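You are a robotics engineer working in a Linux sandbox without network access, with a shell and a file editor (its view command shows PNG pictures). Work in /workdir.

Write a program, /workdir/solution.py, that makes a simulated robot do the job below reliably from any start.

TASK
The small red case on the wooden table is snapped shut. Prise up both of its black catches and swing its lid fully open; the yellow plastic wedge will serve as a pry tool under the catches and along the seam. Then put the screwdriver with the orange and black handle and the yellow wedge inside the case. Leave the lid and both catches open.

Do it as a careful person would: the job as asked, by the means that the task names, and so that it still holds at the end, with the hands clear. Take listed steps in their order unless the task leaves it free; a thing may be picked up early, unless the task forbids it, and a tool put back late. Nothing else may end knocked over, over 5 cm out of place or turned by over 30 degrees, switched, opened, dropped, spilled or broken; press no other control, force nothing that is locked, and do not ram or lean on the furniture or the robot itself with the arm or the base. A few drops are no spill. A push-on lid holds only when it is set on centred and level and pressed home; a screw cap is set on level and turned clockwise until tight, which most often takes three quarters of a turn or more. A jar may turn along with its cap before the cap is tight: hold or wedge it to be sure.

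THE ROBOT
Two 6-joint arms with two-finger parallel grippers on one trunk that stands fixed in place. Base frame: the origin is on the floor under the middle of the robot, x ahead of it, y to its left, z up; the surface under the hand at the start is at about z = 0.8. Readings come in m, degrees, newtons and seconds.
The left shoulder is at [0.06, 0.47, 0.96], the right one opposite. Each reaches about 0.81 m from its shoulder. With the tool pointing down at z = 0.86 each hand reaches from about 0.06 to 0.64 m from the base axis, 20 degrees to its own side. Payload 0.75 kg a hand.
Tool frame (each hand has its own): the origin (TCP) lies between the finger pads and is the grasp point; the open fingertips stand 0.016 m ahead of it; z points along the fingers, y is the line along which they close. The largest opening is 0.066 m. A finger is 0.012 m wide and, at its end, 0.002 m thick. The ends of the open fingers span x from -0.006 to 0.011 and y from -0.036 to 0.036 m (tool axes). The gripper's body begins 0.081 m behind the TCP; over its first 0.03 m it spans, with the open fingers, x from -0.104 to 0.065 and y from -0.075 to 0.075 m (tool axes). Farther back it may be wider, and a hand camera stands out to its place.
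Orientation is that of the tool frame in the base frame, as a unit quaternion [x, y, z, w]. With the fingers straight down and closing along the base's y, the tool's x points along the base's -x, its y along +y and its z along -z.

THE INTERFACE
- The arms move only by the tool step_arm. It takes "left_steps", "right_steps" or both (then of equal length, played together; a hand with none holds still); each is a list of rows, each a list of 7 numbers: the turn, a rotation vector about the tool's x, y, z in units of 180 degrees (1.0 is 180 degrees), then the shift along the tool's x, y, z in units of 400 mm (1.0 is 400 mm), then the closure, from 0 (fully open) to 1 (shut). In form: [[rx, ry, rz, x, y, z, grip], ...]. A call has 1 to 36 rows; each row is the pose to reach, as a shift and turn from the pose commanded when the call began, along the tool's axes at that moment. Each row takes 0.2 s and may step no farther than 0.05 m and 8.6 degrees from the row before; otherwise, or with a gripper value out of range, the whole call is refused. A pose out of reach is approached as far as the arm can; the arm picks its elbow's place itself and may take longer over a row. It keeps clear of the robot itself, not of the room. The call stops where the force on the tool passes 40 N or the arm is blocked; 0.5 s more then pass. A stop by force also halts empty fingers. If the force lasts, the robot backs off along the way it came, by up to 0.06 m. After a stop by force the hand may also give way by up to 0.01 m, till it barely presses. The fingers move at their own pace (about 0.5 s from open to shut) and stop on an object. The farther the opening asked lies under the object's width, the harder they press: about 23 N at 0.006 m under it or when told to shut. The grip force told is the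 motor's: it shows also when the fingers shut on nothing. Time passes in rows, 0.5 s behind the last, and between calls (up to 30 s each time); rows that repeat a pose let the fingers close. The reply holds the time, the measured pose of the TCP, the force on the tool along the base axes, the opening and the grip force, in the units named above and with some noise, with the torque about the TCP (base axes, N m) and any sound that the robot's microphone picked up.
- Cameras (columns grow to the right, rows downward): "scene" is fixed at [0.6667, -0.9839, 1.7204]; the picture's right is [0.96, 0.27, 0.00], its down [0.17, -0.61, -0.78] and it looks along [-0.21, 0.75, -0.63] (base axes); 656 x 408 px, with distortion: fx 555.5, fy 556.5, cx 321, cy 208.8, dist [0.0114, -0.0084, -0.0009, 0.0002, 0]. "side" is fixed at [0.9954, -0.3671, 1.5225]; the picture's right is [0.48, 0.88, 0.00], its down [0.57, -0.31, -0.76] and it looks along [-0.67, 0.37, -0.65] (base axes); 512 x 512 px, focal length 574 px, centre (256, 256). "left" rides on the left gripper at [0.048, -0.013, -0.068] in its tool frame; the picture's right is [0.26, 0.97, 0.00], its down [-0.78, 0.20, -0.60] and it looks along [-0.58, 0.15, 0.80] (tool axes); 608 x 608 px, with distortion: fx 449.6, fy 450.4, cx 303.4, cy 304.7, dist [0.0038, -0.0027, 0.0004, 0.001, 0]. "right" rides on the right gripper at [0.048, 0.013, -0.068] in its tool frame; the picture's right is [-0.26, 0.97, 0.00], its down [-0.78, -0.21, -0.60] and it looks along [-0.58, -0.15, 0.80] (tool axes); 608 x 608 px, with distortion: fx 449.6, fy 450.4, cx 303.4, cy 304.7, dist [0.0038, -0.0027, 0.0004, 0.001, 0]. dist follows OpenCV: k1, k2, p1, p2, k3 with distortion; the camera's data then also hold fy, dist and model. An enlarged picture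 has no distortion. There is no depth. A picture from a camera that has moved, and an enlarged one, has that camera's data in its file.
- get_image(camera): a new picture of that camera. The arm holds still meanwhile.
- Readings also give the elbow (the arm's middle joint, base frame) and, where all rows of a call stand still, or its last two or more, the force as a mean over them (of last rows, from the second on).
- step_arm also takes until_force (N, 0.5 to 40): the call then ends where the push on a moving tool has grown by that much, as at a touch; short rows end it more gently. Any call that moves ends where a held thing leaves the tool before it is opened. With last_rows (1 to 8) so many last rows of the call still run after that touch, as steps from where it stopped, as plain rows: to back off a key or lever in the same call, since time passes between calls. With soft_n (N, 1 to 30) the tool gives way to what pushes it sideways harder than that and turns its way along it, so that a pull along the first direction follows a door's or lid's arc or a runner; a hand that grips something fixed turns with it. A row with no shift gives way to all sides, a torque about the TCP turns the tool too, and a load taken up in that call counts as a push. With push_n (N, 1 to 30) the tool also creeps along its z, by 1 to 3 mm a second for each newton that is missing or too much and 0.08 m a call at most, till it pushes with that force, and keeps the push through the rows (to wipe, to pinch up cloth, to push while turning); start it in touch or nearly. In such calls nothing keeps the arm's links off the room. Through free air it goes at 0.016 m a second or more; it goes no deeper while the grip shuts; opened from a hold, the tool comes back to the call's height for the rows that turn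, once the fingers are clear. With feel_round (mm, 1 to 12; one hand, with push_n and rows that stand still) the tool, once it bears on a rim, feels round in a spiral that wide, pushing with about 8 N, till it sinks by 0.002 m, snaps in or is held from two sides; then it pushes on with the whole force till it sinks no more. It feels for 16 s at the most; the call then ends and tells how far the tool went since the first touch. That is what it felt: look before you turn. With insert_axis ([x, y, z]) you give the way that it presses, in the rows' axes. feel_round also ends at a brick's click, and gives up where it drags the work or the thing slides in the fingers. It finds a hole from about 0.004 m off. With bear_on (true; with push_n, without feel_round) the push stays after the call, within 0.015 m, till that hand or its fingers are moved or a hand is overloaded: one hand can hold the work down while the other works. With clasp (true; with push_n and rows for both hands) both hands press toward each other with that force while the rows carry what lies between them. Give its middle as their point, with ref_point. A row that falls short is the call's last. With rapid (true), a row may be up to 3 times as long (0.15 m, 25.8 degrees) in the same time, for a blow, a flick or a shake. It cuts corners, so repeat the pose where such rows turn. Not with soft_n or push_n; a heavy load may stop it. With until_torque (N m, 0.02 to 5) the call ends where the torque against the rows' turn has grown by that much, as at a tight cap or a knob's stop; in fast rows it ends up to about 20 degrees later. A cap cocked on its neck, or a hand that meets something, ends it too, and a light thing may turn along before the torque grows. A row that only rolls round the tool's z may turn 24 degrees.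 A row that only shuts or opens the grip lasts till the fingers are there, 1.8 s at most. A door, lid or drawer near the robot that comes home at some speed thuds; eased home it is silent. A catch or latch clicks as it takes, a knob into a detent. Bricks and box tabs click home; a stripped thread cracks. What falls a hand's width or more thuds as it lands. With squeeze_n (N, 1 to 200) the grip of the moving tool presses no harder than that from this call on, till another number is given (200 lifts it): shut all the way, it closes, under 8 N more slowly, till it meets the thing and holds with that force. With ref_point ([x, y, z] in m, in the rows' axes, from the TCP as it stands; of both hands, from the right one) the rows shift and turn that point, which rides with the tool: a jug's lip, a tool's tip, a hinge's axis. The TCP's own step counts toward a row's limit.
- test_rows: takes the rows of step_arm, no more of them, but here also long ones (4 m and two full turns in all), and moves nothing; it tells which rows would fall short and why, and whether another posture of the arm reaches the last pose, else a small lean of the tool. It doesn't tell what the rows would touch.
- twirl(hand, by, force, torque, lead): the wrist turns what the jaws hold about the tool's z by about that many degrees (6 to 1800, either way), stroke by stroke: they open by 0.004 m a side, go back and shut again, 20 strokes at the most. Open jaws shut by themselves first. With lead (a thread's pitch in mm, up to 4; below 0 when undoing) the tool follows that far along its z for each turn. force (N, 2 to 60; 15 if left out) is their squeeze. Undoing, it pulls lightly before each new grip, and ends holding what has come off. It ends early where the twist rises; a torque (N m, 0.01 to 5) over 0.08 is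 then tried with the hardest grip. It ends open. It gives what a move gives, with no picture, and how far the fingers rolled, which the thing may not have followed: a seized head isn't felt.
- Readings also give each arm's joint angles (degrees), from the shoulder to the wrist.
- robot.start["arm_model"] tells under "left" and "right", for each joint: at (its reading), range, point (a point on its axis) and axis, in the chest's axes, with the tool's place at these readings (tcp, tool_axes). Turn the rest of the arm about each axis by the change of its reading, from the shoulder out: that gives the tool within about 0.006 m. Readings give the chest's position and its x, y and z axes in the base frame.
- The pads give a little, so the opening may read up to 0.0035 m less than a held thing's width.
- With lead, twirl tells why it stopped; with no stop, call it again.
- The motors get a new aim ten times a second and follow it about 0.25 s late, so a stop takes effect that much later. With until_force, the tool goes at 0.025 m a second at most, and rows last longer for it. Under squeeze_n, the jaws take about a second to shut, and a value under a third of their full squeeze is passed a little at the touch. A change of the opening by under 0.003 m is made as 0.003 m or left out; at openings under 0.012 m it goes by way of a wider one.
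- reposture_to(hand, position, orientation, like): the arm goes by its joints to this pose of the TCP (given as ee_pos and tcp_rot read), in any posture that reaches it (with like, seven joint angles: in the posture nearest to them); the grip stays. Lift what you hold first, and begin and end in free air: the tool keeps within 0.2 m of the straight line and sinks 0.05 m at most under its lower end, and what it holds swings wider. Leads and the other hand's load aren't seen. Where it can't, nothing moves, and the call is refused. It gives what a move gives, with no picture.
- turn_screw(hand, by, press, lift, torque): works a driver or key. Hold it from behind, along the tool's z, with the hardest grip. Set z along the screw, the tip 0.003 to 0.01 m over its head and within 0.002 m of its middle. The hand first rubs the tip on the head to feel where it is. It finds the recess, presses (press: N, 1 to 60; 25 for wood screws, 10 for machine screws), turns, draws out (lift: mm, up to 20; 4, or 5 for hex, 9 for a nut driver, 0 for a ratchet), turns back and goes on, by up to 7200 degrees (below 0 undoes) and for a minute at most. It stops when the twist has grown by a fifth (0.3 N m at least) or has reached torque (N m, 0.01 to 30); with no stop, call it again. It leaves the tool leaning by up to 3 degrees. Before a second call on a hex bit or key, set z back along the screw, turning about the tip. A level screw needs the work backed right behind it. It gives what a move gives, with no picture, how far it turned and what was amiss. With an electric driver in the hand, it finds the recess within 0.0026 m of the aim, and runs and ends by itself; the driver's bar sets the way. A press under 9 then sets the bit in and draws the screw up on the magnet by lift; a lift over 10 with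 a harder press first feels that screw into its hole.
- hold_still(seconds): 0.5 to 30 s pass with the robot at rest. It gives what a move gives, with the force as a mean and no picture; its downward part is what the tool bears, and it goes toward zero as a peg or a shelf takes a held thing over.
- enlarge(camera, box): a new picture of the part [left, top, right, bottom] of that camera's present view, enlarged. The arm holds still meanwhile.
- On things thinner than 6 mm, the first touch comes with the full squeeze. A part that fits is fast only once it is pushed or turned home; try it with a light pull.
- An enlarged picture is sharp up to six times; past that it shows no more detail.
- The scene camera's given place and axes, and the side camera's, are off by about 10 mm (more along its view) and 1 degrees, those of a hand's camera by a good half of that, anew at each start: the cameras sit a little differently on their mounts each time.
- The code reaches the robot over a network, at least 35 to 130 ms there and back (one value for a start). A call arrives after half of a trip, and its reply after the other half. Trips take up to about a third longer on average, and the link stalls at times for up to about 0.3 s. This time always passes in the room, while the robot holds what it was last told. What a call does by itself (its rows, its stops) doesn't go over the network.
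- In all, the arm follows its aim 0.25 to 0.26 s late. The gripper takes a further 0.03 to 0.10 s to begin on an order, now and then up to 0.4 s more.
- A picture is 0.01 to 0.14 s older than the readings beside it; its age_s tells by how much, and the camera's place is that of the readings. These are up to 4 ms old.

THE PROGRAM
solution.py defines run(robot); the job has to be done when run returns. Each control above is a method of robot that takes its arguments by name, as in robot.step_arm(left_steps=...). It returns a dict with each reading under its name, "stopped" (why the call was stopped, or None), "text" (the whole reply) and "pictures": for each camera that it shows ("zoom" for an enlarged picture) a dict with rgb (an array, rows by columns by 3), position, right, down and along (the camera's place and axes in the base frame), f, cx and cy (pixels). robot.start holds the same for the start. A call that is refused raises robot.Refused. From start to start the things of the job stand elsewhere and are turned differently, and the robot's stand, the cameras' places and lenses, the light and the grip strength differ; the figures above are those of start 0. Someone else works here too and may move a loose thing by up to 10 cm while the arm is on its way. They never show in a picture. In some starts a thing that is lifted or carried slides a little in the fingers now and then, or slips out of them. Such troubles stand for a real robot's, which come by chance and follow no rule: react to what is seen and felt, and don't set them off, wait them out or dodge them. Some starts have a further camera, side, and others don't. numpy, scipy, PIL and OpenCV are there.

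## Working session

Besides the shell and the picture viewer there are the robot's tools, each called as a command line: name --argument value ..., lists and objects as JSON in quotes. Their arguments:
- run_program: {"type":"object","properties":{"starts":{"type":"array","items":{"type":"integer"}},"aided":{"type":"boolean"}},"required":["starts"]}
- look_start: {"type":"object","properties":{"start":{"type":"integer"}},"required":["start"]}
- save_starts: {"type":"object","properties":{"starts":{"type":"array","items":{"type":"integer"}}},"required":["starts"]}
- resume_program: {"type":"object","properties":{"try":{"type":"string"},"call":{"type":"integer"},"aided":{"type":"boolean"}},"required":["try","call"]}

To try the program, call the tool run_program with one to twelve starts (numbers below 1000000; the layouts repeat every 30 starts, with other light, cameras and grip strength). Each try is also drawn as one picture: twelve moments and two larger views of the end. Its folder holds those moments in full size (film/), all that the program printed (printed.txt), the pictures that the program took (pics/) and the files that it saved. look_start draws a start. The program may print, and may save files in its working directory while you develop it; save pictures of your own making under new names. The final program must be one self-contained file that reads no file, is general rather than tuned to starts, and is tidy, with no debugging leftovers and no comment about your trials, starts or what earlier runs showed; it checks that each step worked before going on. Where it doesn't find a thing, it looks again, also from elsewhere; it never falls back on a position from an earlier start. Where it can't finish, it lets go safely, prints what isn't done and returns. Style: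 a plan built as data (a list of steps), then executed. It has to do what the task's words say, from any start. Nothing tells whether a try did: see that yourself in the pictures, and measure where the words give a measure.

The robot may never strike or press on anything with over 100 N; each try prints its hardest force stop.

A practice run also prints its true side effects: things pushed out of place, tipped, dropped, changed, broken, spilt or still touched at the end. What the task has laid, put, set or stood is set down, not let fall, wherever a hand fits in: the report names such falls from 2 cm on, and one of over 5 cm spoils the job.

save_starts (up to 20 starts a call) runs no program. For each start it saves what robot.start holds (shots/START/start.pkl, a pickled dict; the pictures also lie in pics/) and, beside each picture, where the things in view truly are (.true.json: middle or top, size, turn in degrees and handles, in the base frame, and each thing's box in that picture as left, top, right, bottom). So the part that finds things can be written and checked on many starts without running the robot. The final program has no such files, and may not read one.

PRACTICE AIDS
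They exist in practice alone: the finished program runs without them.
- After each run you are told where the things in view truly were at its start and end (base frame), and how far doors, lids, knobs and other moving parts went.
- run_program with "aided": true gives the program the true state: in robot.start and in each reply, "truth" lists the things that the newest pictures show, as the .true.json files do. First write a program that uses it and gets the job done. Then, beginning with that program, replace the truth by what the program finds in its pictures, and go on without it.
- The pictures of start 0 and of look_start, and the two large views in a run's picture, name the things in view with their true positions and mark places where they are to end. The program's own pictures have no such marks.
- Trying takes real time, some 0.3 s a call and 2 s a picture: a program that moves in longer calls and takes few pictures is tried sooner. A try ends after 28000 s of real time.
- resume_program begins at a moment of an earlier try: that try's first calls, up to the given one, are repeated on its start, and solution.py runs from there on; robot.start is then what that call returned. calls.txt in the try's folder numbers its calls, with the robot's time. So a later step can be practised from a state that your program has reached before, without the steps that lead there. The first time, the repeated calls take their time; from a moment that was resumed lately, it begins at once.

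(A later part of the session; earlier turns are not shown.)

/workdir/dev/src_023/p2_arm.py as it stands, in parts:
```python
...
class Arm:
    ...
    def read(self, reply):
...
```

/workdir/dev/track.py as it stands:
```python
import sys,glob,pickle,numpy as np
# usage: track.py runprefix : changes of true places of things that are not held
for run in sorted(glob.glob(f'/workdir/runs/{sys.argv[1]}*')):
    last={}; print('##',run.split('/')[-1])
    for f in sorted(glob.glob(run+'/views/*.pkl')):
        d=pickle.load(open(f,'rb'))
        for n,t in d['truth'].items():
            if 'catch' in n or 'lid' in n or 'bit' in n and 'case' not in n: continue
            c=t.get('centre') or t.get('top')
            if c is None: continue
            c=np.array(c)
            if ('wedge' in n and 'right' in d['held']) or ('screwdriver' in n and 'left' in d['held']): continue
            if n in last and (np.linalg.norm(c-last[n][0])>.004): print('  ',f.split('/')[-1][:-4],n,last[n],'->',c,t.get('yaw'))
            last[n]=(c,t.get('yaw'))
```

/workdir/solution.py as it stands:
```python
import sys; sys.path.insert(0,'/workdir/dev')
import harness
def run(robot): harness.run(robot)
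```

```bash
cd /workdir; cp -r src dev/src_024; python dev/track.py 024 | grep -v "cotton rag" | sed 's/array//; s/  */ /g' | cut -c1-150; for s in 63 67 71; do echo "## $s"; grep -B7 "not where it was" runs/024_start$s/out.txt | cut -c1-150; done
```

```text
## 024_start63
 122_scene tile wedge (([ 0.442, -0.394, 0.807]), 83.0) -> [ 0.461 -0.285 0.807] -135.0
 163_left cross screwdriver (([0.336, 0.206, 0.815]), 59.0) -> [0.405 0.158 0.816] 52.0
 194_left cross screwdriver (([0.405, 0.158, 0.816]), 52.0) -> [ 0.538 -0.05 0.821] -79.0
 213_right tile wedge (([ 0.461, -0.285, 0.807]), -135.0) -> [ 0.487 -0.133 0.812] -150.0
## 024_start65
 154_left cross screwdriver (([0.509, 0.251, 0.815]), 15.0) -> [0.537 0.038 0.82 ] -81.0
 174_right tile wedge (([ 0.447, -0.154, 0.807]), -125.0) -> [ 0.492 -0.032 0.812] -141.0
## 024_start67
 140_left cross screwdriver (([0.298, 0.225, 0.815]), -153.0) -> [0.375 0.202 0.815] -152.0
 170_left cross screwdriver (([0.375, 0.202, 0.815]), -152.0) -> [ 0.489 -0.016 0.82 ] -84.0
 191_right tile wedge (([ 0.271, -0.165, 0.807]), -37.0) -> [ 0.434 -0.098 0.812] 30.0
## 024_start68
 158_left cross screwdriver (([0.544, 0.256, 0.815]), -13.0) -> [0.533 0.012 0.82 ] -80.0
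 179_right tile wedge (([ 0.436, -0.245, 0.807]), 44.0) -> [ 0.487 -0.067 0.812] -150.0
## 024_start69
 163_left cross screwdriver (([0.327, 0.238, 0.815]), 134.0) -> [ 0.522 -0.016 0.82 ] -82.0
 183_right tile wedge (([ 0.522, -0.283, 0.807]), -177.0) -> [ 0.475 -0.095 0.812] -150.0
## 024_start70
 156_left cross screwdriver (([0.553, 0.254, 0.815]), -13.0) -> [0.536 0.046 0.82 ] -83.0
 177_right tile wedge (([ 0.466, -0.207, 0.807]), -77.0) -> [ 0.483 -0.04 0.812] 20.0
## 024_start71
 141_left cross screwdriver (([0.47 , 0.276, 0.815]), 170.0) -> [0.561 0.25 0.815] 169.0
 174_left cross screwdriver (([0.561, 0.25 , 0.815]), 169.0) -> [0.586 0.018 0.82 ] 81.0
 193_right tile wedge (([ 0.313, -0.158, 0.807]), 125.0) -> [ 0.531 -0.038 0.812] -107.0
## 024_start72
 131_scene bit case (([0.47 , 0.02 , 0.821]), -90.0) -> [0.474 0.02 0.821] -90.0
 159_left cross screwdriver (([0.491, 0.276, 0.815]), 10.0) -> [0.536 0.027 0.82 ] -83.0
 180_right tile wedge (([ 0.351, -0.203, 0.807]), 50.0) -> [ 0.484 -0.062 0.812] 20.0
## 024_start74
 158_left cross screwdriver (([0.33 , 0.252, 0.815]), -158.0) -> [0.535 0.018 0.82 ] -82.0
 179_right tile wedge (([ 0.513, -0.233, 0.807]), 16.0) -> [ 0.484 -0.066 0.812] 20.0
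## 024_start75
 134_scene bit case (([ 0.469, -0.003, 0.821]), -90.0) -> [ 0.474 -0.003 0.821] -89.0
 155_left cross screwdriver (([0.44 , 0.236, 0.815]), -169.0) -> [0.451 0.234 0.815] -170.0
 200_left cross screwdriver (([0.453, 0.231, 0.815]), -172.0) -> [ 0.535 -0.001 0.82 ] -83.0
 222_right tile wedge (([ 0.329, -0.252, 0.807]), 170.0) -> [ 0.494 -0.078 0.812] -139.0
## 024_start77
 166_left cross screwdriver (([0.358, 0.252, 0.815]), 155.0) -> [0.538 0.018 0.82 ] -80.0
 187_right tile wedge (([ 0.489, -0.187, 0.807]), -114.0) -> [ 0.49 -0.061 0.812] 30.0
## 024_start78
 134_scene bit case (([ 0.518, -0.018, 0.821]), -90.0) -> [ 0.522 -0.018 0.821] -90.0
 162_left cross screwdriver (([0.338, 0.216, 0.815]), -134.0) -> [ 0.588 -0.017 0.82 ] -82.0
 181_right tile wedge (([ 0.316, -0.258, 0.807]), -59.0) -> [ 0.54 -0.097 0.812] 6.0
## 63
    search ['left'] 3 0.68 [ 0.3    0.154 60.   ]
    fit#65 fit left@160 found 59 share 0.71 x [ 0.305  0.158 59.014]
    fit#66 fit left@160 found 60 share 0.71 x [ 0.305  0.158 58.979]
    fit#67 fit left@160 found 24 share 0.19 x [  0.307   0.161 237.775]
  [161] t361 l n30 to [0.304 0.157 0.91 ] err [ 0.7  0.9 -1.2] dq [-0.2  0.2 -0.1  0.1  0.2 -0.5] F [-7. 14. -1.] op48.1 L80.0 R80.0 lid105.0 case[0.4
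  [162] t363 l n4 to [0.304 0.157 0.865] err [-0.1 -0.2  0.5] dq [-0.  -0.1 -0.1  0.1  0.1  0.1] F [ 2. -2.  6.] op48.1 L80.0 R80.0 lid105.0 case[0.47
    fit#68 fit left@163 found 0 share 0.00 x [ 0.305  0.158 58.979]
!! call 163: Could not put the screwdriver inside: the screwdriver is not where it was ['attempt:1380', 'put_inside:1341', 'take:1009']
## 67
    search ['left'] 3 0.64 [  0.333   0.25  204.   ]
    fit#57 fit left@137 found 103 share 0.82 x [   0.337    0.25  -152.478]
    fit#58 fit left@137 found 102 share 0.81 x [  0.337   0.25  207.516]
    fit#59 fit left@137 found 30 share 0.26 x [  0.333   0.248 389.455]
  [138] t314 l n3 to [0.336 0.251 0.91 ] err [ 0.4 -0.8 -1. ] dq [ 0.2  0.3 -0.2 -0.4  0.1  0.3] F [ 2. -0.  7.] op47.9 L80.0 R80.0 lid105.0 case[0.42
  [139] t317 l n4 to [0.336 0.251 0.865] err [-0.4 -1.2  0.2] dq [ 0.2  0.1 -0.3 -0.   0.3  0.1] F [-0. -0.  6.] op47.9 L80.0 R80.0 lid105.0 case[0.42
    fit#60 fit left@140 found 0 share 0.00 x [   0.338    0.247 -153.599]
!! call 140: Could not put the screwdriver inside: the screwdriver is not where it was ['attempt:1380', 'put_inside:1341', 'take:1009']
## 71
    search ['left'] 3 0.71 [  0.525   0.268 168.   ]
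    fit#56 fit left@138 found 126 share 0.95 x [  0.528   0.266 169.863]
    fit#57 fit left@138 found 126 share 0.95 x [  0.528   0.266 169.86 ]
    fit#58 fit left@138 found 35 share 0.28 x [  0.524   0.267 351.487]
  [139] t296 l n25 to [0.529 0.266 0.91 ] err [ 0.2  0.3 -0.6] dq [ 0.   0.2 -0.2 -0.2  0.2 -0.3] F [-3.  1.  2.] op48.1 L80.0 R80.0 lid105.0 case[0.5
  [140] t298 l n4 to [0.529 0.266 0.865] err [ 0.7 -0.1  0.3] dq [ 0.   0.1 -0.2 -0.1  0.1  0.1] F [ 5. -2.  5.] op48.1 L80.0 R80.0 lid105.0 case[0.52
    fit#59 fit left@141 found 6 share 0.07 x [  0.527   0.274 159.092]
!! call 141: Could not put the screwdriver inside: the screwdriver is not where it was ['attempt:1380', 'put_inside:1341', 'take:1009']
```

```bash
cd /workdir; sed -n '/== step 8/,/== step 9/p' runs/024_start75/out.txt | grep -v "learn\|sight_case" | cut -c1-150 | head -70; grep -A24 -- "--- 151 " runs/024_start75/texts.txt | grep -v right_ | cut -c1-160
```

```text
== step 8 put the screwdriver inside at call 135, t 292 real 645s
  [136] t300 l n16 to [0.433 0.014 1.001] err [ 0.4 -0.5  1.3] dq [-0.   0.  -0.2  0.   0.  -0.1] F [-12.  22.  -5.] op66.0 L80.0 R80.0 lid105.0 case[
  [138] t303 l n5 to [0.434 0.038 0.997] err [ 0.2 -1.2 -1.9] dq [ 0.   0.4 -0.3  0.2  0.1 -0.3] F [ 11. -18.   1.] op66.0 L80.0 R80.0 lid105.0 case[0
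  [140] t307 l n9 to [0.553 0.283 0.982] err [ 0.4 -0.9  0.8] dq [ 0.1  0.1 -0.3 -0.   0.1  0. ] F [-22.   8.  -7.] op48.0 L80.0 R80.0 lid105.0 case[0
    search ['left'] 3 0.68 [  0.492   0.241 192.   ]
    fit#57 fit left@141 found 107 share 0.82 x [   0.495    0.24  -169.681]
    fit#58 fit left@141 found 107 share 0.82 x [  0.495   0.24  190.321]
    fit#59 fit left@141 found 32 share 0.28 x [  0.491   0.24  372.251]
  [142] t310 l n2 to [0.496 0.24  0.91 ] err [-1.6  1.2 -1.3] dq [ 0.1 -0.   0.3 -0.4  0.2  0.1] F [-3.  2.  3.] op48.0 L80.0 R80.0 lid105.0 case[0.47
  [143] t312 l n4 to [0.496 0.24  0.865] err [ 0.3 -0.7  1.6] dq [ 0.1 -0.1 -0.2  0.   0.1  0.2] F [ 4. -3.  6.] op48.0 L80.0 R80.0 lid105.0 case[0.47
    fit#60 fit left@144 found 96 share 0.83 x [   0.496    0.241 -169.903]
  [145] t314 l n3 to [0.496 0.241 0.836] err [ 0.7 -0.6  0.7] dq [-0.  -0.1  0.   0.1 -0.2 -0.1] F [ 4. -3.  5.] op48.0 L80.0 R80.0 lid105.0 case[0.47
    fit#61 fit left@146 found 69 share 0.64 x [   0.495    0.241 -170.171]
  [147] t316 l n4 to [0.496 0.241 0.82 ] err [0.3 0.1 0.2] dq [-0.1 -0.2  0.3  0.1 -0.4  0.2] F [ 3. -2.  5.] op48.0 L80.0 R80.0 lid105.0 case[0.474, 
  [149] t318 l n4 to [0.496 0.241 0.85 ] err [-1.1  1.  -4.4] dq [-0.1  0.5  0.   0.   0.1 -0.4] F [ -2.   1. -10.] op32.0 L80.0 R80.0 lid105.0 case[0
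    fit#62 check_hold left@150 found 42 share 0.81 x [-0.     0.     0.002  2.184 -0.624]
!! call 151: Could not put the screwdriver inside: stopped in row 6 (left hand): the held thing left the tool; the commanded pose is now the measured 
  [153] t326 l n12 to [0.36 0.47 1.09] err [ 0.4 -2.   1.9] dq [ 0.3  0.1 -0.5  0.1  0.4  0. ] F [14. -1.  5.] op40.0 L80.0 R80.0 lid105.0 case[0.474,
  [154] t330 l n16 to [0.433 0.014 1.001] err [ 0.1  0.9 -1.7] dq [-0.1 -0.1  0.5  0.  -0.3  0. ] F [-11.  20.  -4.] op40.0 L80.0 R80.0 lid105.0 case[
  [156] t333 l n5 to [0.435 0.038 0.997] err [ 0.4 -1.2 -2.1] dq [ 0.   0.4 -0.2  0.1 -0.  -0.1] F [ 11. -18.   1.] op40.0 L80.0 R80.0 lid105.0 case[0
    search ['scene', 'side'] 3 0.33 [  0.51    0.238 180.   ]
  [160] t337 l n9 to [0.572 0.265 0.983] err [-0.   0.2 -1.3] dq [ 0.1  0.1  0.  -0.4  0.   0.1] F [-21.   8.  -6.] op48.0 L80.0 R80.0 lid105.0 case[0
    search ['left'] 3 0.65 [  0.504   0.235 192.   ]
    fit#65 fit left@161 found 108 share 0.82 x [  0.506   0.236 188.865]
    fit#66 fit left@161 found 108 share 0.82 x [  0.506   0.236 188.878]
    fit#67 fit left@161 found 36 share 0.31 x [  0.502   0.236 371.783]
  [162] t340 l n3 to [0.507 0.236 0.91 ] err [ 1.2  0.2 -0.9] dq [-0.   0.2 -0.2 -0.2 -0.1 -0.2] F [ 4. -1.  5.] op48.0 L80.0 R80.0 lid105.0 case[0.47
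  [163] t342 l n4 to [0.507 0.236 0.865] err [-0.8  0.2 -0.4] dq [-0.  -0.1  0.2  0.1 -0.1  0.2] F [ 4. -2.  6.] op48.0 L80.0 R80.0 lid105.0 case[0.47
    fit#68 fit left@164 found 84 share 0.75 x [   0.506    0.237 -171.468]
  [165] t344 l n3 to [0.507 0.237 0.836] err [-0.6 -0.5  0.2] dq [ 0.2 -0.1  0.2 -0.2 -0.2  0.1] F [ 5. -2.  6.] op48.0 L80.0 R80.0 lid105.0 case[0.47
    fit#69 fit left@166 found 73 share 0.68 x [   0.506    0.237 -171.574]
  [167] t346 l n4 to [0.507 0.237 0.82 ] err [ 0.2 -0.3  0.6] dq [ 0.  -0.1  0.1 -0.  -0.2 -0. ] F [ 5. -3.  5.] op48.0 L80.0 R80.0 lid105.0 case[0.47
!! call 169: Could not put the screwdriver inside: stopped in row 6 (left hand): the held thing left the tool; the commanded pose is now the measured 
  [171] t354 l n14 to [0.36 0.47 1.09] err [-0.3 -0.3 -0.6] dq [ 0.3  0.1  0.  -0.3  0.1  0.2] F [14. -1.  6.] op40.0 L80.0 R80.0 lid105.0 case[0.474,
  [172] t359 l n16 to [0.434 0.014 1.001] err [ 0.9 -0.1 -2.5] dq [-0.1  0.5 -0.4 -0.   0.3 -0.2] F [-11.  20.  -4.] op40.0 L80.0 R80.0 lid105.0 case[
  [174] t362 l n5 to [0.435 0.038 0.997] err [ 0.3 -0.  -3.6] dq [-0.   0.3  0.1 -0.1 -0.2  0.2] F [ 11. -19.   1.] op40.0 L80.0 R80.0 lid105.0 case[0
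    search ['scene', 'side'] 3 0.33 [  0.51    0.232 180.   ]
  [178] t366 l n9 to [0.572 0.259 0.983] err [ 0.1  0.5 -1.8] dq [-0.1  0.6 -0.7  0.   0.7  0.2] F [-28.  12.  -9.] op48.0 L80.0 R80.0 lid105.0 case[0
    search ['left'] 3 0.67 [  0.501   0.232 180.   ]
    fit#72 fit left@179 found 105 share 0.82 x [  0.507   0.232 186.617]
    fit#73 fit left@179 found 104 share 0.81 x [  0.507   0.232 186.613]
    fit#74 fit left@179 found 35 share 0.31 x [  0.503   0.232 369.126]
  [180] t369 l n3 to [0.508 0.232 0.91 ] err [0.3 0.5 0.3] dq [-0.  -0.2  0.3 -0.1 -0.4  0.1] F [15. -7.  2.] op48.0 L80.0 R80.0 lid105.0 case[0.474, 
  [181] t371 l n4 to [0.508 0.232 0.865] err [-0.6 -0.2 -0.4] dq [ 0.  -0.1  0.3  0.1 -0.3  0.2] F [ 5. -2.  6.] op48.0 L80.0 R80.0 lid105.0 case[0.47
    fit#75 fit left@182 found 84 share 0.75 x [   0.508    0.232 -173.712]
  [183] t373 l n3 to [0.508 0.232 0.836] err [-0.5 -0.5 -0.4] dq [ 0.1 -0.1  0.3  0.  -0.3  0. ] F [ 5. -3.  6.] op48.0 L80.0 R80.0 lid105.0 case[0.47
    fit#76 fit left@184 found 69 share 0.64 x [   0.509    0.233 -173.772]
  [185] t375 l n4 to [0.508 0.232 0.82 ] err [-1.   0.  -0.5] dq [ 0.   0.2 -0.2  0.   0.4  0.1] F [-1.  1.  5.] op48.0 L80.0 R80.0 lid105.0 case[0.47
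  [187] t378 l n4 to [0.508 0.232 0.85 ] err [-0.8 -0.1 -3.4] dq [ 0.1  0.5 -0.2 -0.1  0.3  0.1] F [ -2.   1. -10.] op31.8 L80.0 R80.0 lid105.0 case[0
    fit#77 check_hold left@188 found 45 share 0.85 x [-0.002  0.     0.002  2.537 -0.271]
  [189] t380 l n4 to [0.508 0.232 0.91 ] err [-0.3 -0.1 -3.8] dq [-0.   0.6 -0.3  0.1  0.3 -0.3] F [ -2.   0. -10.] op31.8 L80.0 R80.0 lid105.0 case[0
  [190] t386 l n22 to [0.522 0.048 0.898] err [-0.9 -0.  -0.4] dq [ 0.   0.  -0.1  0.4  0.3 -0.6] F [ 3. -4.  5.] op31.5 L80.0 R80.0 lid105.0 case[0.4
    fit#80 check_hold left@193 found 25 share 0.50 x [ 0.     0.     0.001  1.134 -0.006]
  [194] t389 l n5 to [0.522 0.048 0.843] err [-0.1 -0.5 -1.6] dq [ 0.1  0.3 -0.3 -0.1  0.3  0. ] F [ 3. -4.  5.] op31.5 L80.0 R80.0 lid105.0 case[0.47
  [195] t391 l n4 to [0.522 0.048 0.826] err [ 0.4 -0.8  2.9] dq [ 0.1 -0.2 -0.1 -0.5  0.2  0.4] F [ 4. -5.  8.] op31.5 L80.0 R80.0 lid105.0 case[0.47
  [197] t394 l n4 to [0.525 0.048 0.857] err [-1.1  0.8 -3.2] dq [-0.   0.2  0.1  0.2  0.1 -0. ] F [-2.  3. -8.] op44.5 L80.0 R80.0 lid105.0 case[0.47
  [198] t396 l n3 to [0.524 0.049 0.914] err [-1.3  1.  -4.2] dq [ 0.   0.   0.6 -0.1 -0.3  0.3] F [-1.  2. -9.] op44.5 L80.0 R80.0 lid105.0 case[0.47
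  [199] t402 l n23 to [0.48  0.034 0.994] err [-0.  -0.1 -1.8] dq [ 0.   0.4 -0.5  0.   0.4  0.1] F [ 4. -5.  5.] op44.5 L80.0 R80.0 lid105.0 case[0.4
    search ['left'] 3 0.61 [  0.525   0.049 276.   ]
    fit#81 fit left@200 found 73 share 0.73 x [  0.527   0.048 -82.593]
    fit#82 fit left@200 found 72 share 0.72 x [  0.527   0.048 277.406]
    fit#83 fit left@200 found 34 share 0.27 x [  0.527   0.048 461.635]
  [201] t408 l n15 to [0.36 0.47 1.09] err [-1.2 -0.2  0.9] dq [-0.  -0.4  0.2  0.1 -0.1 -0.1] F [15. -1.  6.] op44.5 L80.0 R80.0 lid105.0 case[0.472,
== step 9 put the wedge inside at call 201, t 408 real 895s
--- 151 step_arm {'left_steps': ([0.0004, 0.0006, -0.0031, -0.0213, -0.0106, -0.1482, 1.0], 8)}
time: 320.7
left_ee_pos: [0.4969, 0.2471, 0.9038]
left_tcp_rot: [0.99, 0.111, -0.076, -0.03]
left_wrist_force: [12.8, -7.7, 3.8]
left_moment: [0.24, 0.38, -0.02]
left_opening: 0.0
left_gripper_force: 24.6
left_joint angles: [26.3, 37.2, 0.0, 64.8, 1.8, 87.3, -141.2]
left_elbow: [0.2649, 0.3692, 1.1629]
left joints allow a turn about the tool's z of: [30.0, -310.0]
stopped in row 6 (left hand): the held thing left the tool; the commanded pose is now the measured one
--- 152 step_arm {'left_steps': ([0.0, 0.0, 0.0, -0.0, 0.0, 0.0, 0.3939], 2)}
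time: 321.9
left_ee_pos: [0.4965, 0.2471, 0.9039]
left_tcp_rot: [0.99, 0.111, -0.078, -0.03]
left_wrist_force: [-7.6, 3.6, -1.9]
```

```bash
cd /workdir; sed -n '/!! call 141/,/== step 9/p' runs/024_start71/out.txt | grep -v "learn\|sight_case" | cut -c1-150 | head -50; for s in 63 65 67 68 69 70 71 72 74 75 77 78; do echo -n "$s: "; ls runs/024_start$s/views | grep -c side; done | tr '\n' ' '
```

```text
!! call 141: Could not put the screwdriver inside: the screwdriver is not where it was ['attempt:1380', 'put_inside:1341', 'take:1009']
  [143] t301 l n4 to [0.533 0.265 0.944] err [-0.2 -0.6 -5.1] dq [ 0.   0.3  0.5  0.1 -0.6 -0.3] F [-12.   5.  -7.] op56.0 L80.0 R80.0 lid105.0 case[0
  [144] t306 l n14 to [0.36 0.47 1.09] err [-0.1 -0.3  0.2] dq [-0.1 -0.1  0.   0.3 -0.  -0.1] F [13. -1.  7.] op56.0 L80.0 R80.0 lid105.0 case[0.521,
  [146] t315 l n19 to [0.491 0.058 0.99 ] err [ 1.8  0.2 -0. ] dq [-0.2  0.2 -0.4  0.1  0.  -0.2] F [-10.  14.  -2.] op56.0 L80.0 R80.0 lid105.0 case[
  [148] t318 l n5 to [0.496 0.079 0.986] err [-0.1 -0.8 -0.8] dq [ 0.1  0.1  0.  -0.3 -0.1  0.3] F [ 12. -14.  -0.] op56.0 L80.0 R80.0 lid105.0 case[0
  [150] t321 l n8 to [0.585 0.301 0.972] err [ 0.7  0.2 -0.2] dq [ 0.   0.3 -0.5 -0.2  0.3 -0.4] F [-25.   8.  -7.] op48.1 L80.0 R80.0 lid105.0 case[0
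    search ['left'] 3 0.66 [  0.618   0.241 168.   ]
    fit#62 fit left@151 found 17 share 0.13 x [  0.543   0.262 163.038]
    fit#63 fit left@151 found 71 share 0.89 x [  0.619   0.24  168.768]
    fit#64 fit left@151 found 36 share 0.47 x [  0.618   0.24  341.394]
  [152] t330 l n31 to [0.613 0.238 0.913] err [-0.1  0.6  1.9] dq [-0.  -0.4  0.4 -0.2 -0.3  0. ] F [ 4. -2.  6.] op48.1 L80.0 R80.0 lid105.0 case[0.5
  [153] t332 l n4 to [0.613 0.238 0.868] err [ 0.4 -0.1  1. ] dq [ 0.  -0.1  0.  -0.3 -0.1  0.3] F [ 3. -2.  6.] op48.1 L80.0 R80.0 lid105.0 case[0.52
    fit#65 fit left@154 found 31 share 0.78 x [  0.619   0.243 170.266]
  [155] t334 l n3 to [0.613 0.241 0.839] err [-0.1 -0.8 -1.9] dq [ 0.1  0.3 -0.2  0.   0.  -0.2] F [-1.  0.  4.] op48.1 L80.0 R80.0 lid105.0 case[0.52
    fit#66 fit left@156 found 33 share 0.61 x [  0.618   0.244 169.704]
  [157] t336 l n3 to [0.613 0.241 0.823] err [ 0.6 -0.6  3.6] dq [-0.  -0.3 -0.3  0.6  0.3 -0.7] F [ 1. -2.  8.] op47.7 L80.0 R80.0 lid105.0 case[0.52
  [159] t339 l n4 to [0.613 0.241 0.853] err [-1.  -0.2 -5.8] dq [-0.   0.4  0.2  0.1 -0.4  0.5] F [ 1. -1. -9.] op32.5 L80.0 R80.0 lid105.0 case[0.52
    fit#67 check_hold left@160 found 18 share 0.50 x [ 0.002 -0.     0.     4.589 -0.048]
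  [161] t342 l n4 to [0.613 0.241 0.913] err [-1.9 -0.5 -5.7] dq [ 0.   0.2  0.6  0.3 -0.5  0. ] F [ -0.   0. -10.] op32.5 L80.0 R80.0 lid105.0 case[0
!! call 161: Could not put the screwdriver inside: there is no place for the screwdriver ['attempt:1380', 'put_inside:1347', 'lay:1079']
  [162] t344 l n5 to [0.524 0.23  0.91 ] err [ 0.4 -0.6 -2.3] dq [-0.1  0.3 -0.1  0.3 -0.2  0. ] F [ 0. -0. -8.] op32.5 L80.0 R80.0 lid105.0 case[0.52
    fit#68 check_hold left@163 found 31 share 0.79 x [ 0.001 -0.001 -0.001  2.06  -0.469]
  [164] t350 l n19 to [ 0.573 -0.027  0.9  ] err [-0.1  1.2 -3.5] dq [-0.   0.   0.5 -0.1 -0.3  0.4] F [ 5. -5.  4.] op32.5 L80.0 R80.0 lid105.0 case[
    fit#71 check_hold left@167 found 21 share 0.58 x [ 0.003 -0.001 -0.001  0.631 -0.051]
  [168] t352 l n5 to [ 0.573 -0.027  0.845] err [ 0.4  0.6 -1.9] dq [-0.   0.5 -0.9 -0.6  0.9  0.7] F [-4.  4.  4.] op32.5 L80.0 R80.0 lid105.0 case[0
  [169] t354 l n4 to [ 0.573 -0.027  0.828] err [ 1.9 -1.1  3.5] dq [-0.   0.1 -0.8 -0.2  0.3  0.1] F [ 7. -5.  7.] op32.5 L80.0 R80.0 lid105.0 case[0
  [171] t357 l n4 to [ 0.577 -0.028  0.859] err [-1.5 -0.  -4.3] dq [ 0.1  0.2  0.3  0.  -0.1 -0.1] F [-1.  1. -8.] op44.5 L80.0 R80.0 lid105.0 case[0
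  [172] t359 l n4 to [ 0.575 -0.028  0.915] err [-0.7 -0.2 -5.6] dq [ 0.   0.4  0.1  0.2 -0.1 -0.2] F [-1.  1. -9.] op44.5 L80.0 R80.0 lid105.0 case[0
  [173] t362 l n7 to [0.525 0.082 0.957] err [ 1.3 -0.7 -0. ] dq [-0.   0.2 -0.3 -0.1 -0.2 -0.1] F [ 14. -12.  -2.] op44.5 L80.0 R80.0 lid105.0 case[0
    search ['left'] 3 0.48 [ 0.582 -0.044 84.   ]
    fit#72 fit left@174 found 61 share 0.72 x [ 0.584 -0.035 82.063]
    fit#73 fit left@174 found 63 share 0.73 x [ 0.584 -0.035 82.046]
    fit#74 fit left@174 found 22 share 0.24 x [  0.584  -0.034 258.566]
  [175] t368 l n16 to [0.36 0.47 1.09] err [-0.4  0.5 -0.2] dq [-0.4 -0.3  0.3  0.4 -0.3 -0.2] F [12. -1.  5.] op44.5 L80.0 R80.0 lid105.0 case[0.52, 
== step 9 put the wedge inside at call 175, t 368 real 824s
63: 12 65: 10 67: 10 68: 10 69: 10 70: 10 71: 10 72: 10 74: 10 75: 12 77: 12 78: 10 
```

```bash
cd /workdir; cat dev/plan.py; python - <<'E'
import cv2,numpy as np
R=[]
for s in (63,65,67,68,69,70,71,72,74,75,77,78):
    im=cv2.imread(f'/workdir/runs/024_start{s}/film.png')[600:1000,0:640]; im=cv2.resize(im,(480,300),interpolation=cv2.INTER_AREA); cv2.putText(im,str(s),(4,18),0,.7,(0,255,0),2); R.append(im)
cv2.imwrite('/workdir/dev/a.png',np.vstack([np.hstack(R[i:i+3]) for i in range(0,12,3)]))
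E
```

```text
from load import *
import types
def truth(i):
    T=json.load(open(f'shots/{i}/pics/000_scene.true.json')); T=T if isinstance(T,list) else T['things']
    return {t['name']:t for t in T}
def mk(i):
    st=pickle.load(open(f'shots/{i}/start.pkl','rb')); J=Job(types.SimpleNamespace(start=st)); d=truth(i)
    J.world.state[:3]=d['bit case']['centre'][0]-.0017,d['bit case']['centre'][1],0
    w=[v for k,v in d.items() if 'wedge' in k][0]; s=d['cross screwdriver']
    W=on_table(*w['centre'][:2],w['yaw'])@shift(.04); S=on_table(*s['centre'][:2],s['yaw'])@shift(-.052)
    J.world.lying={'wedge':(WEDGE,W),'screwdriver':(SCREWDRIVER,S)}
    return J,W,S
def desc(T):
    z=T[:3,2]; return f"lean{np.degrees(np.arccos(-z[2])):.0f}"
vs=[getview(f'runs/019_start6/views/{c}_left.pkl') for c in (140,142)]
H=types.SimpleNamespace(world=types.SimpleNamespace(case=on_table(*vs[0].d['state'][:3])))
```

View /workdir/dev/a.png

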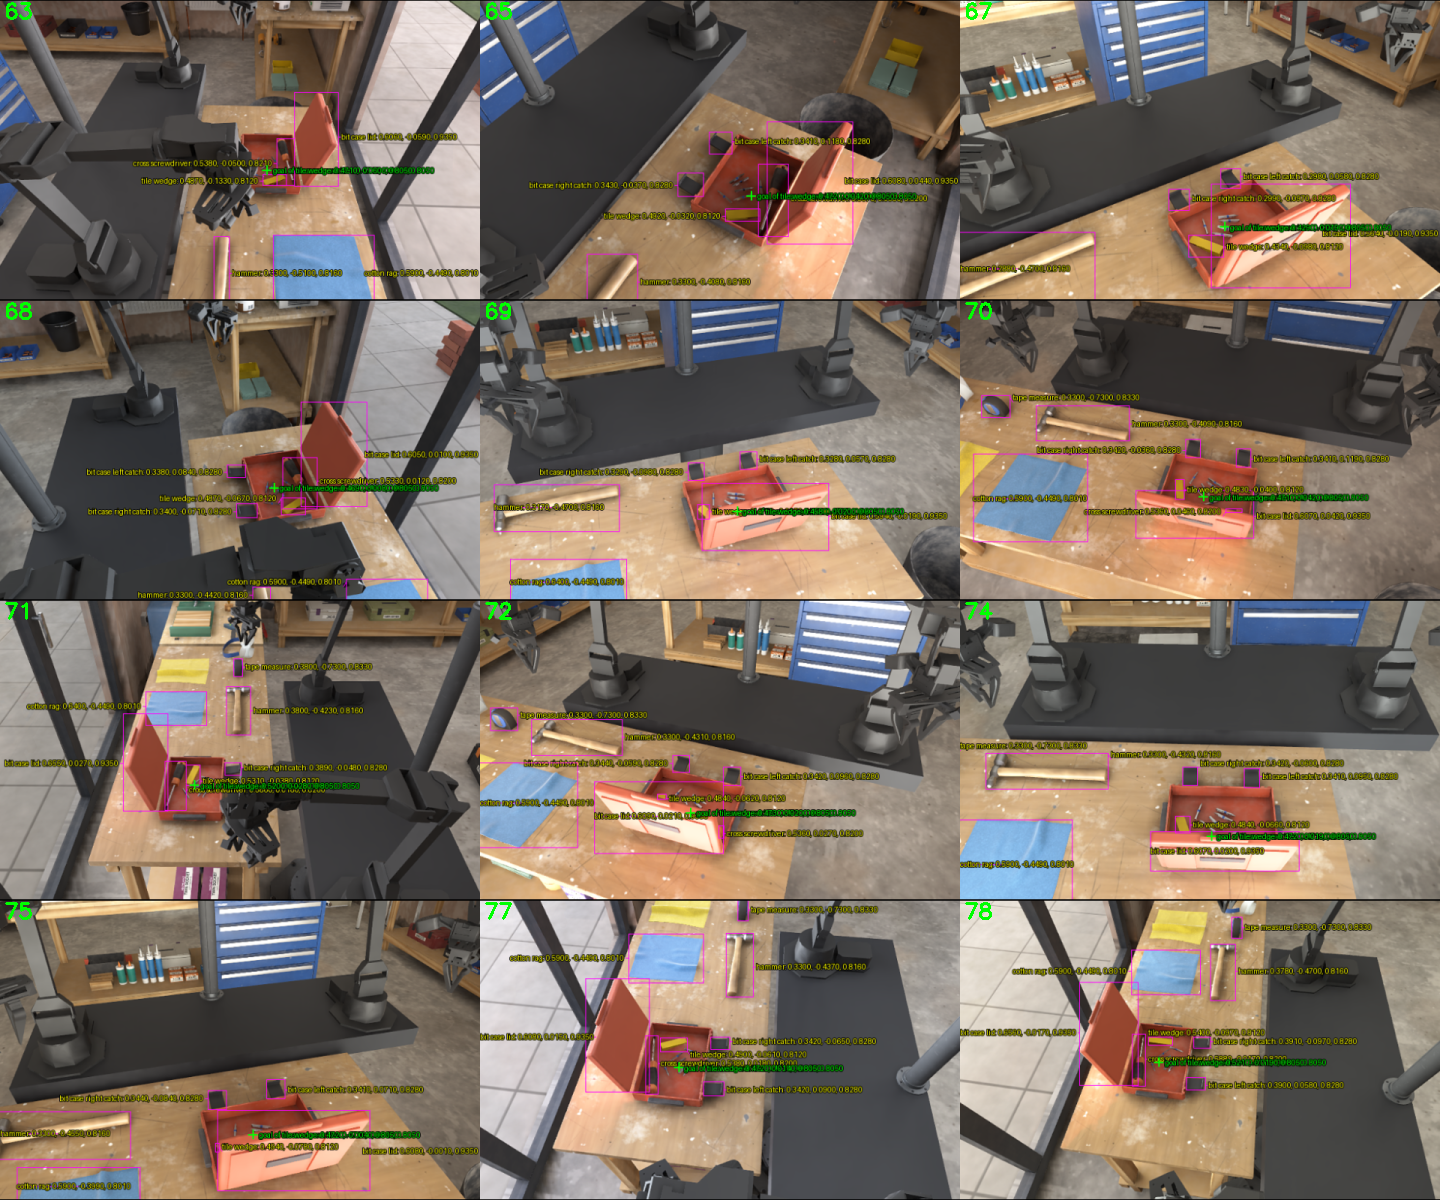

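```bash
cd /workdir; for i in $(seq 0 19); do ls shots/$i/pics | grep -q side || echo -n "$i "; done; echo; for r in runs/02[234]*; do ls $r/views | grep -q side || echo -n "$r "; done; echo; cp solution.py dev/wrapper.py; cat src/p*.py > solution.py; python -c "import ast;ast.parse(open('solution.py').read())"; wc solution.py
```

```text
 1406  8141 69833 solution.py
```

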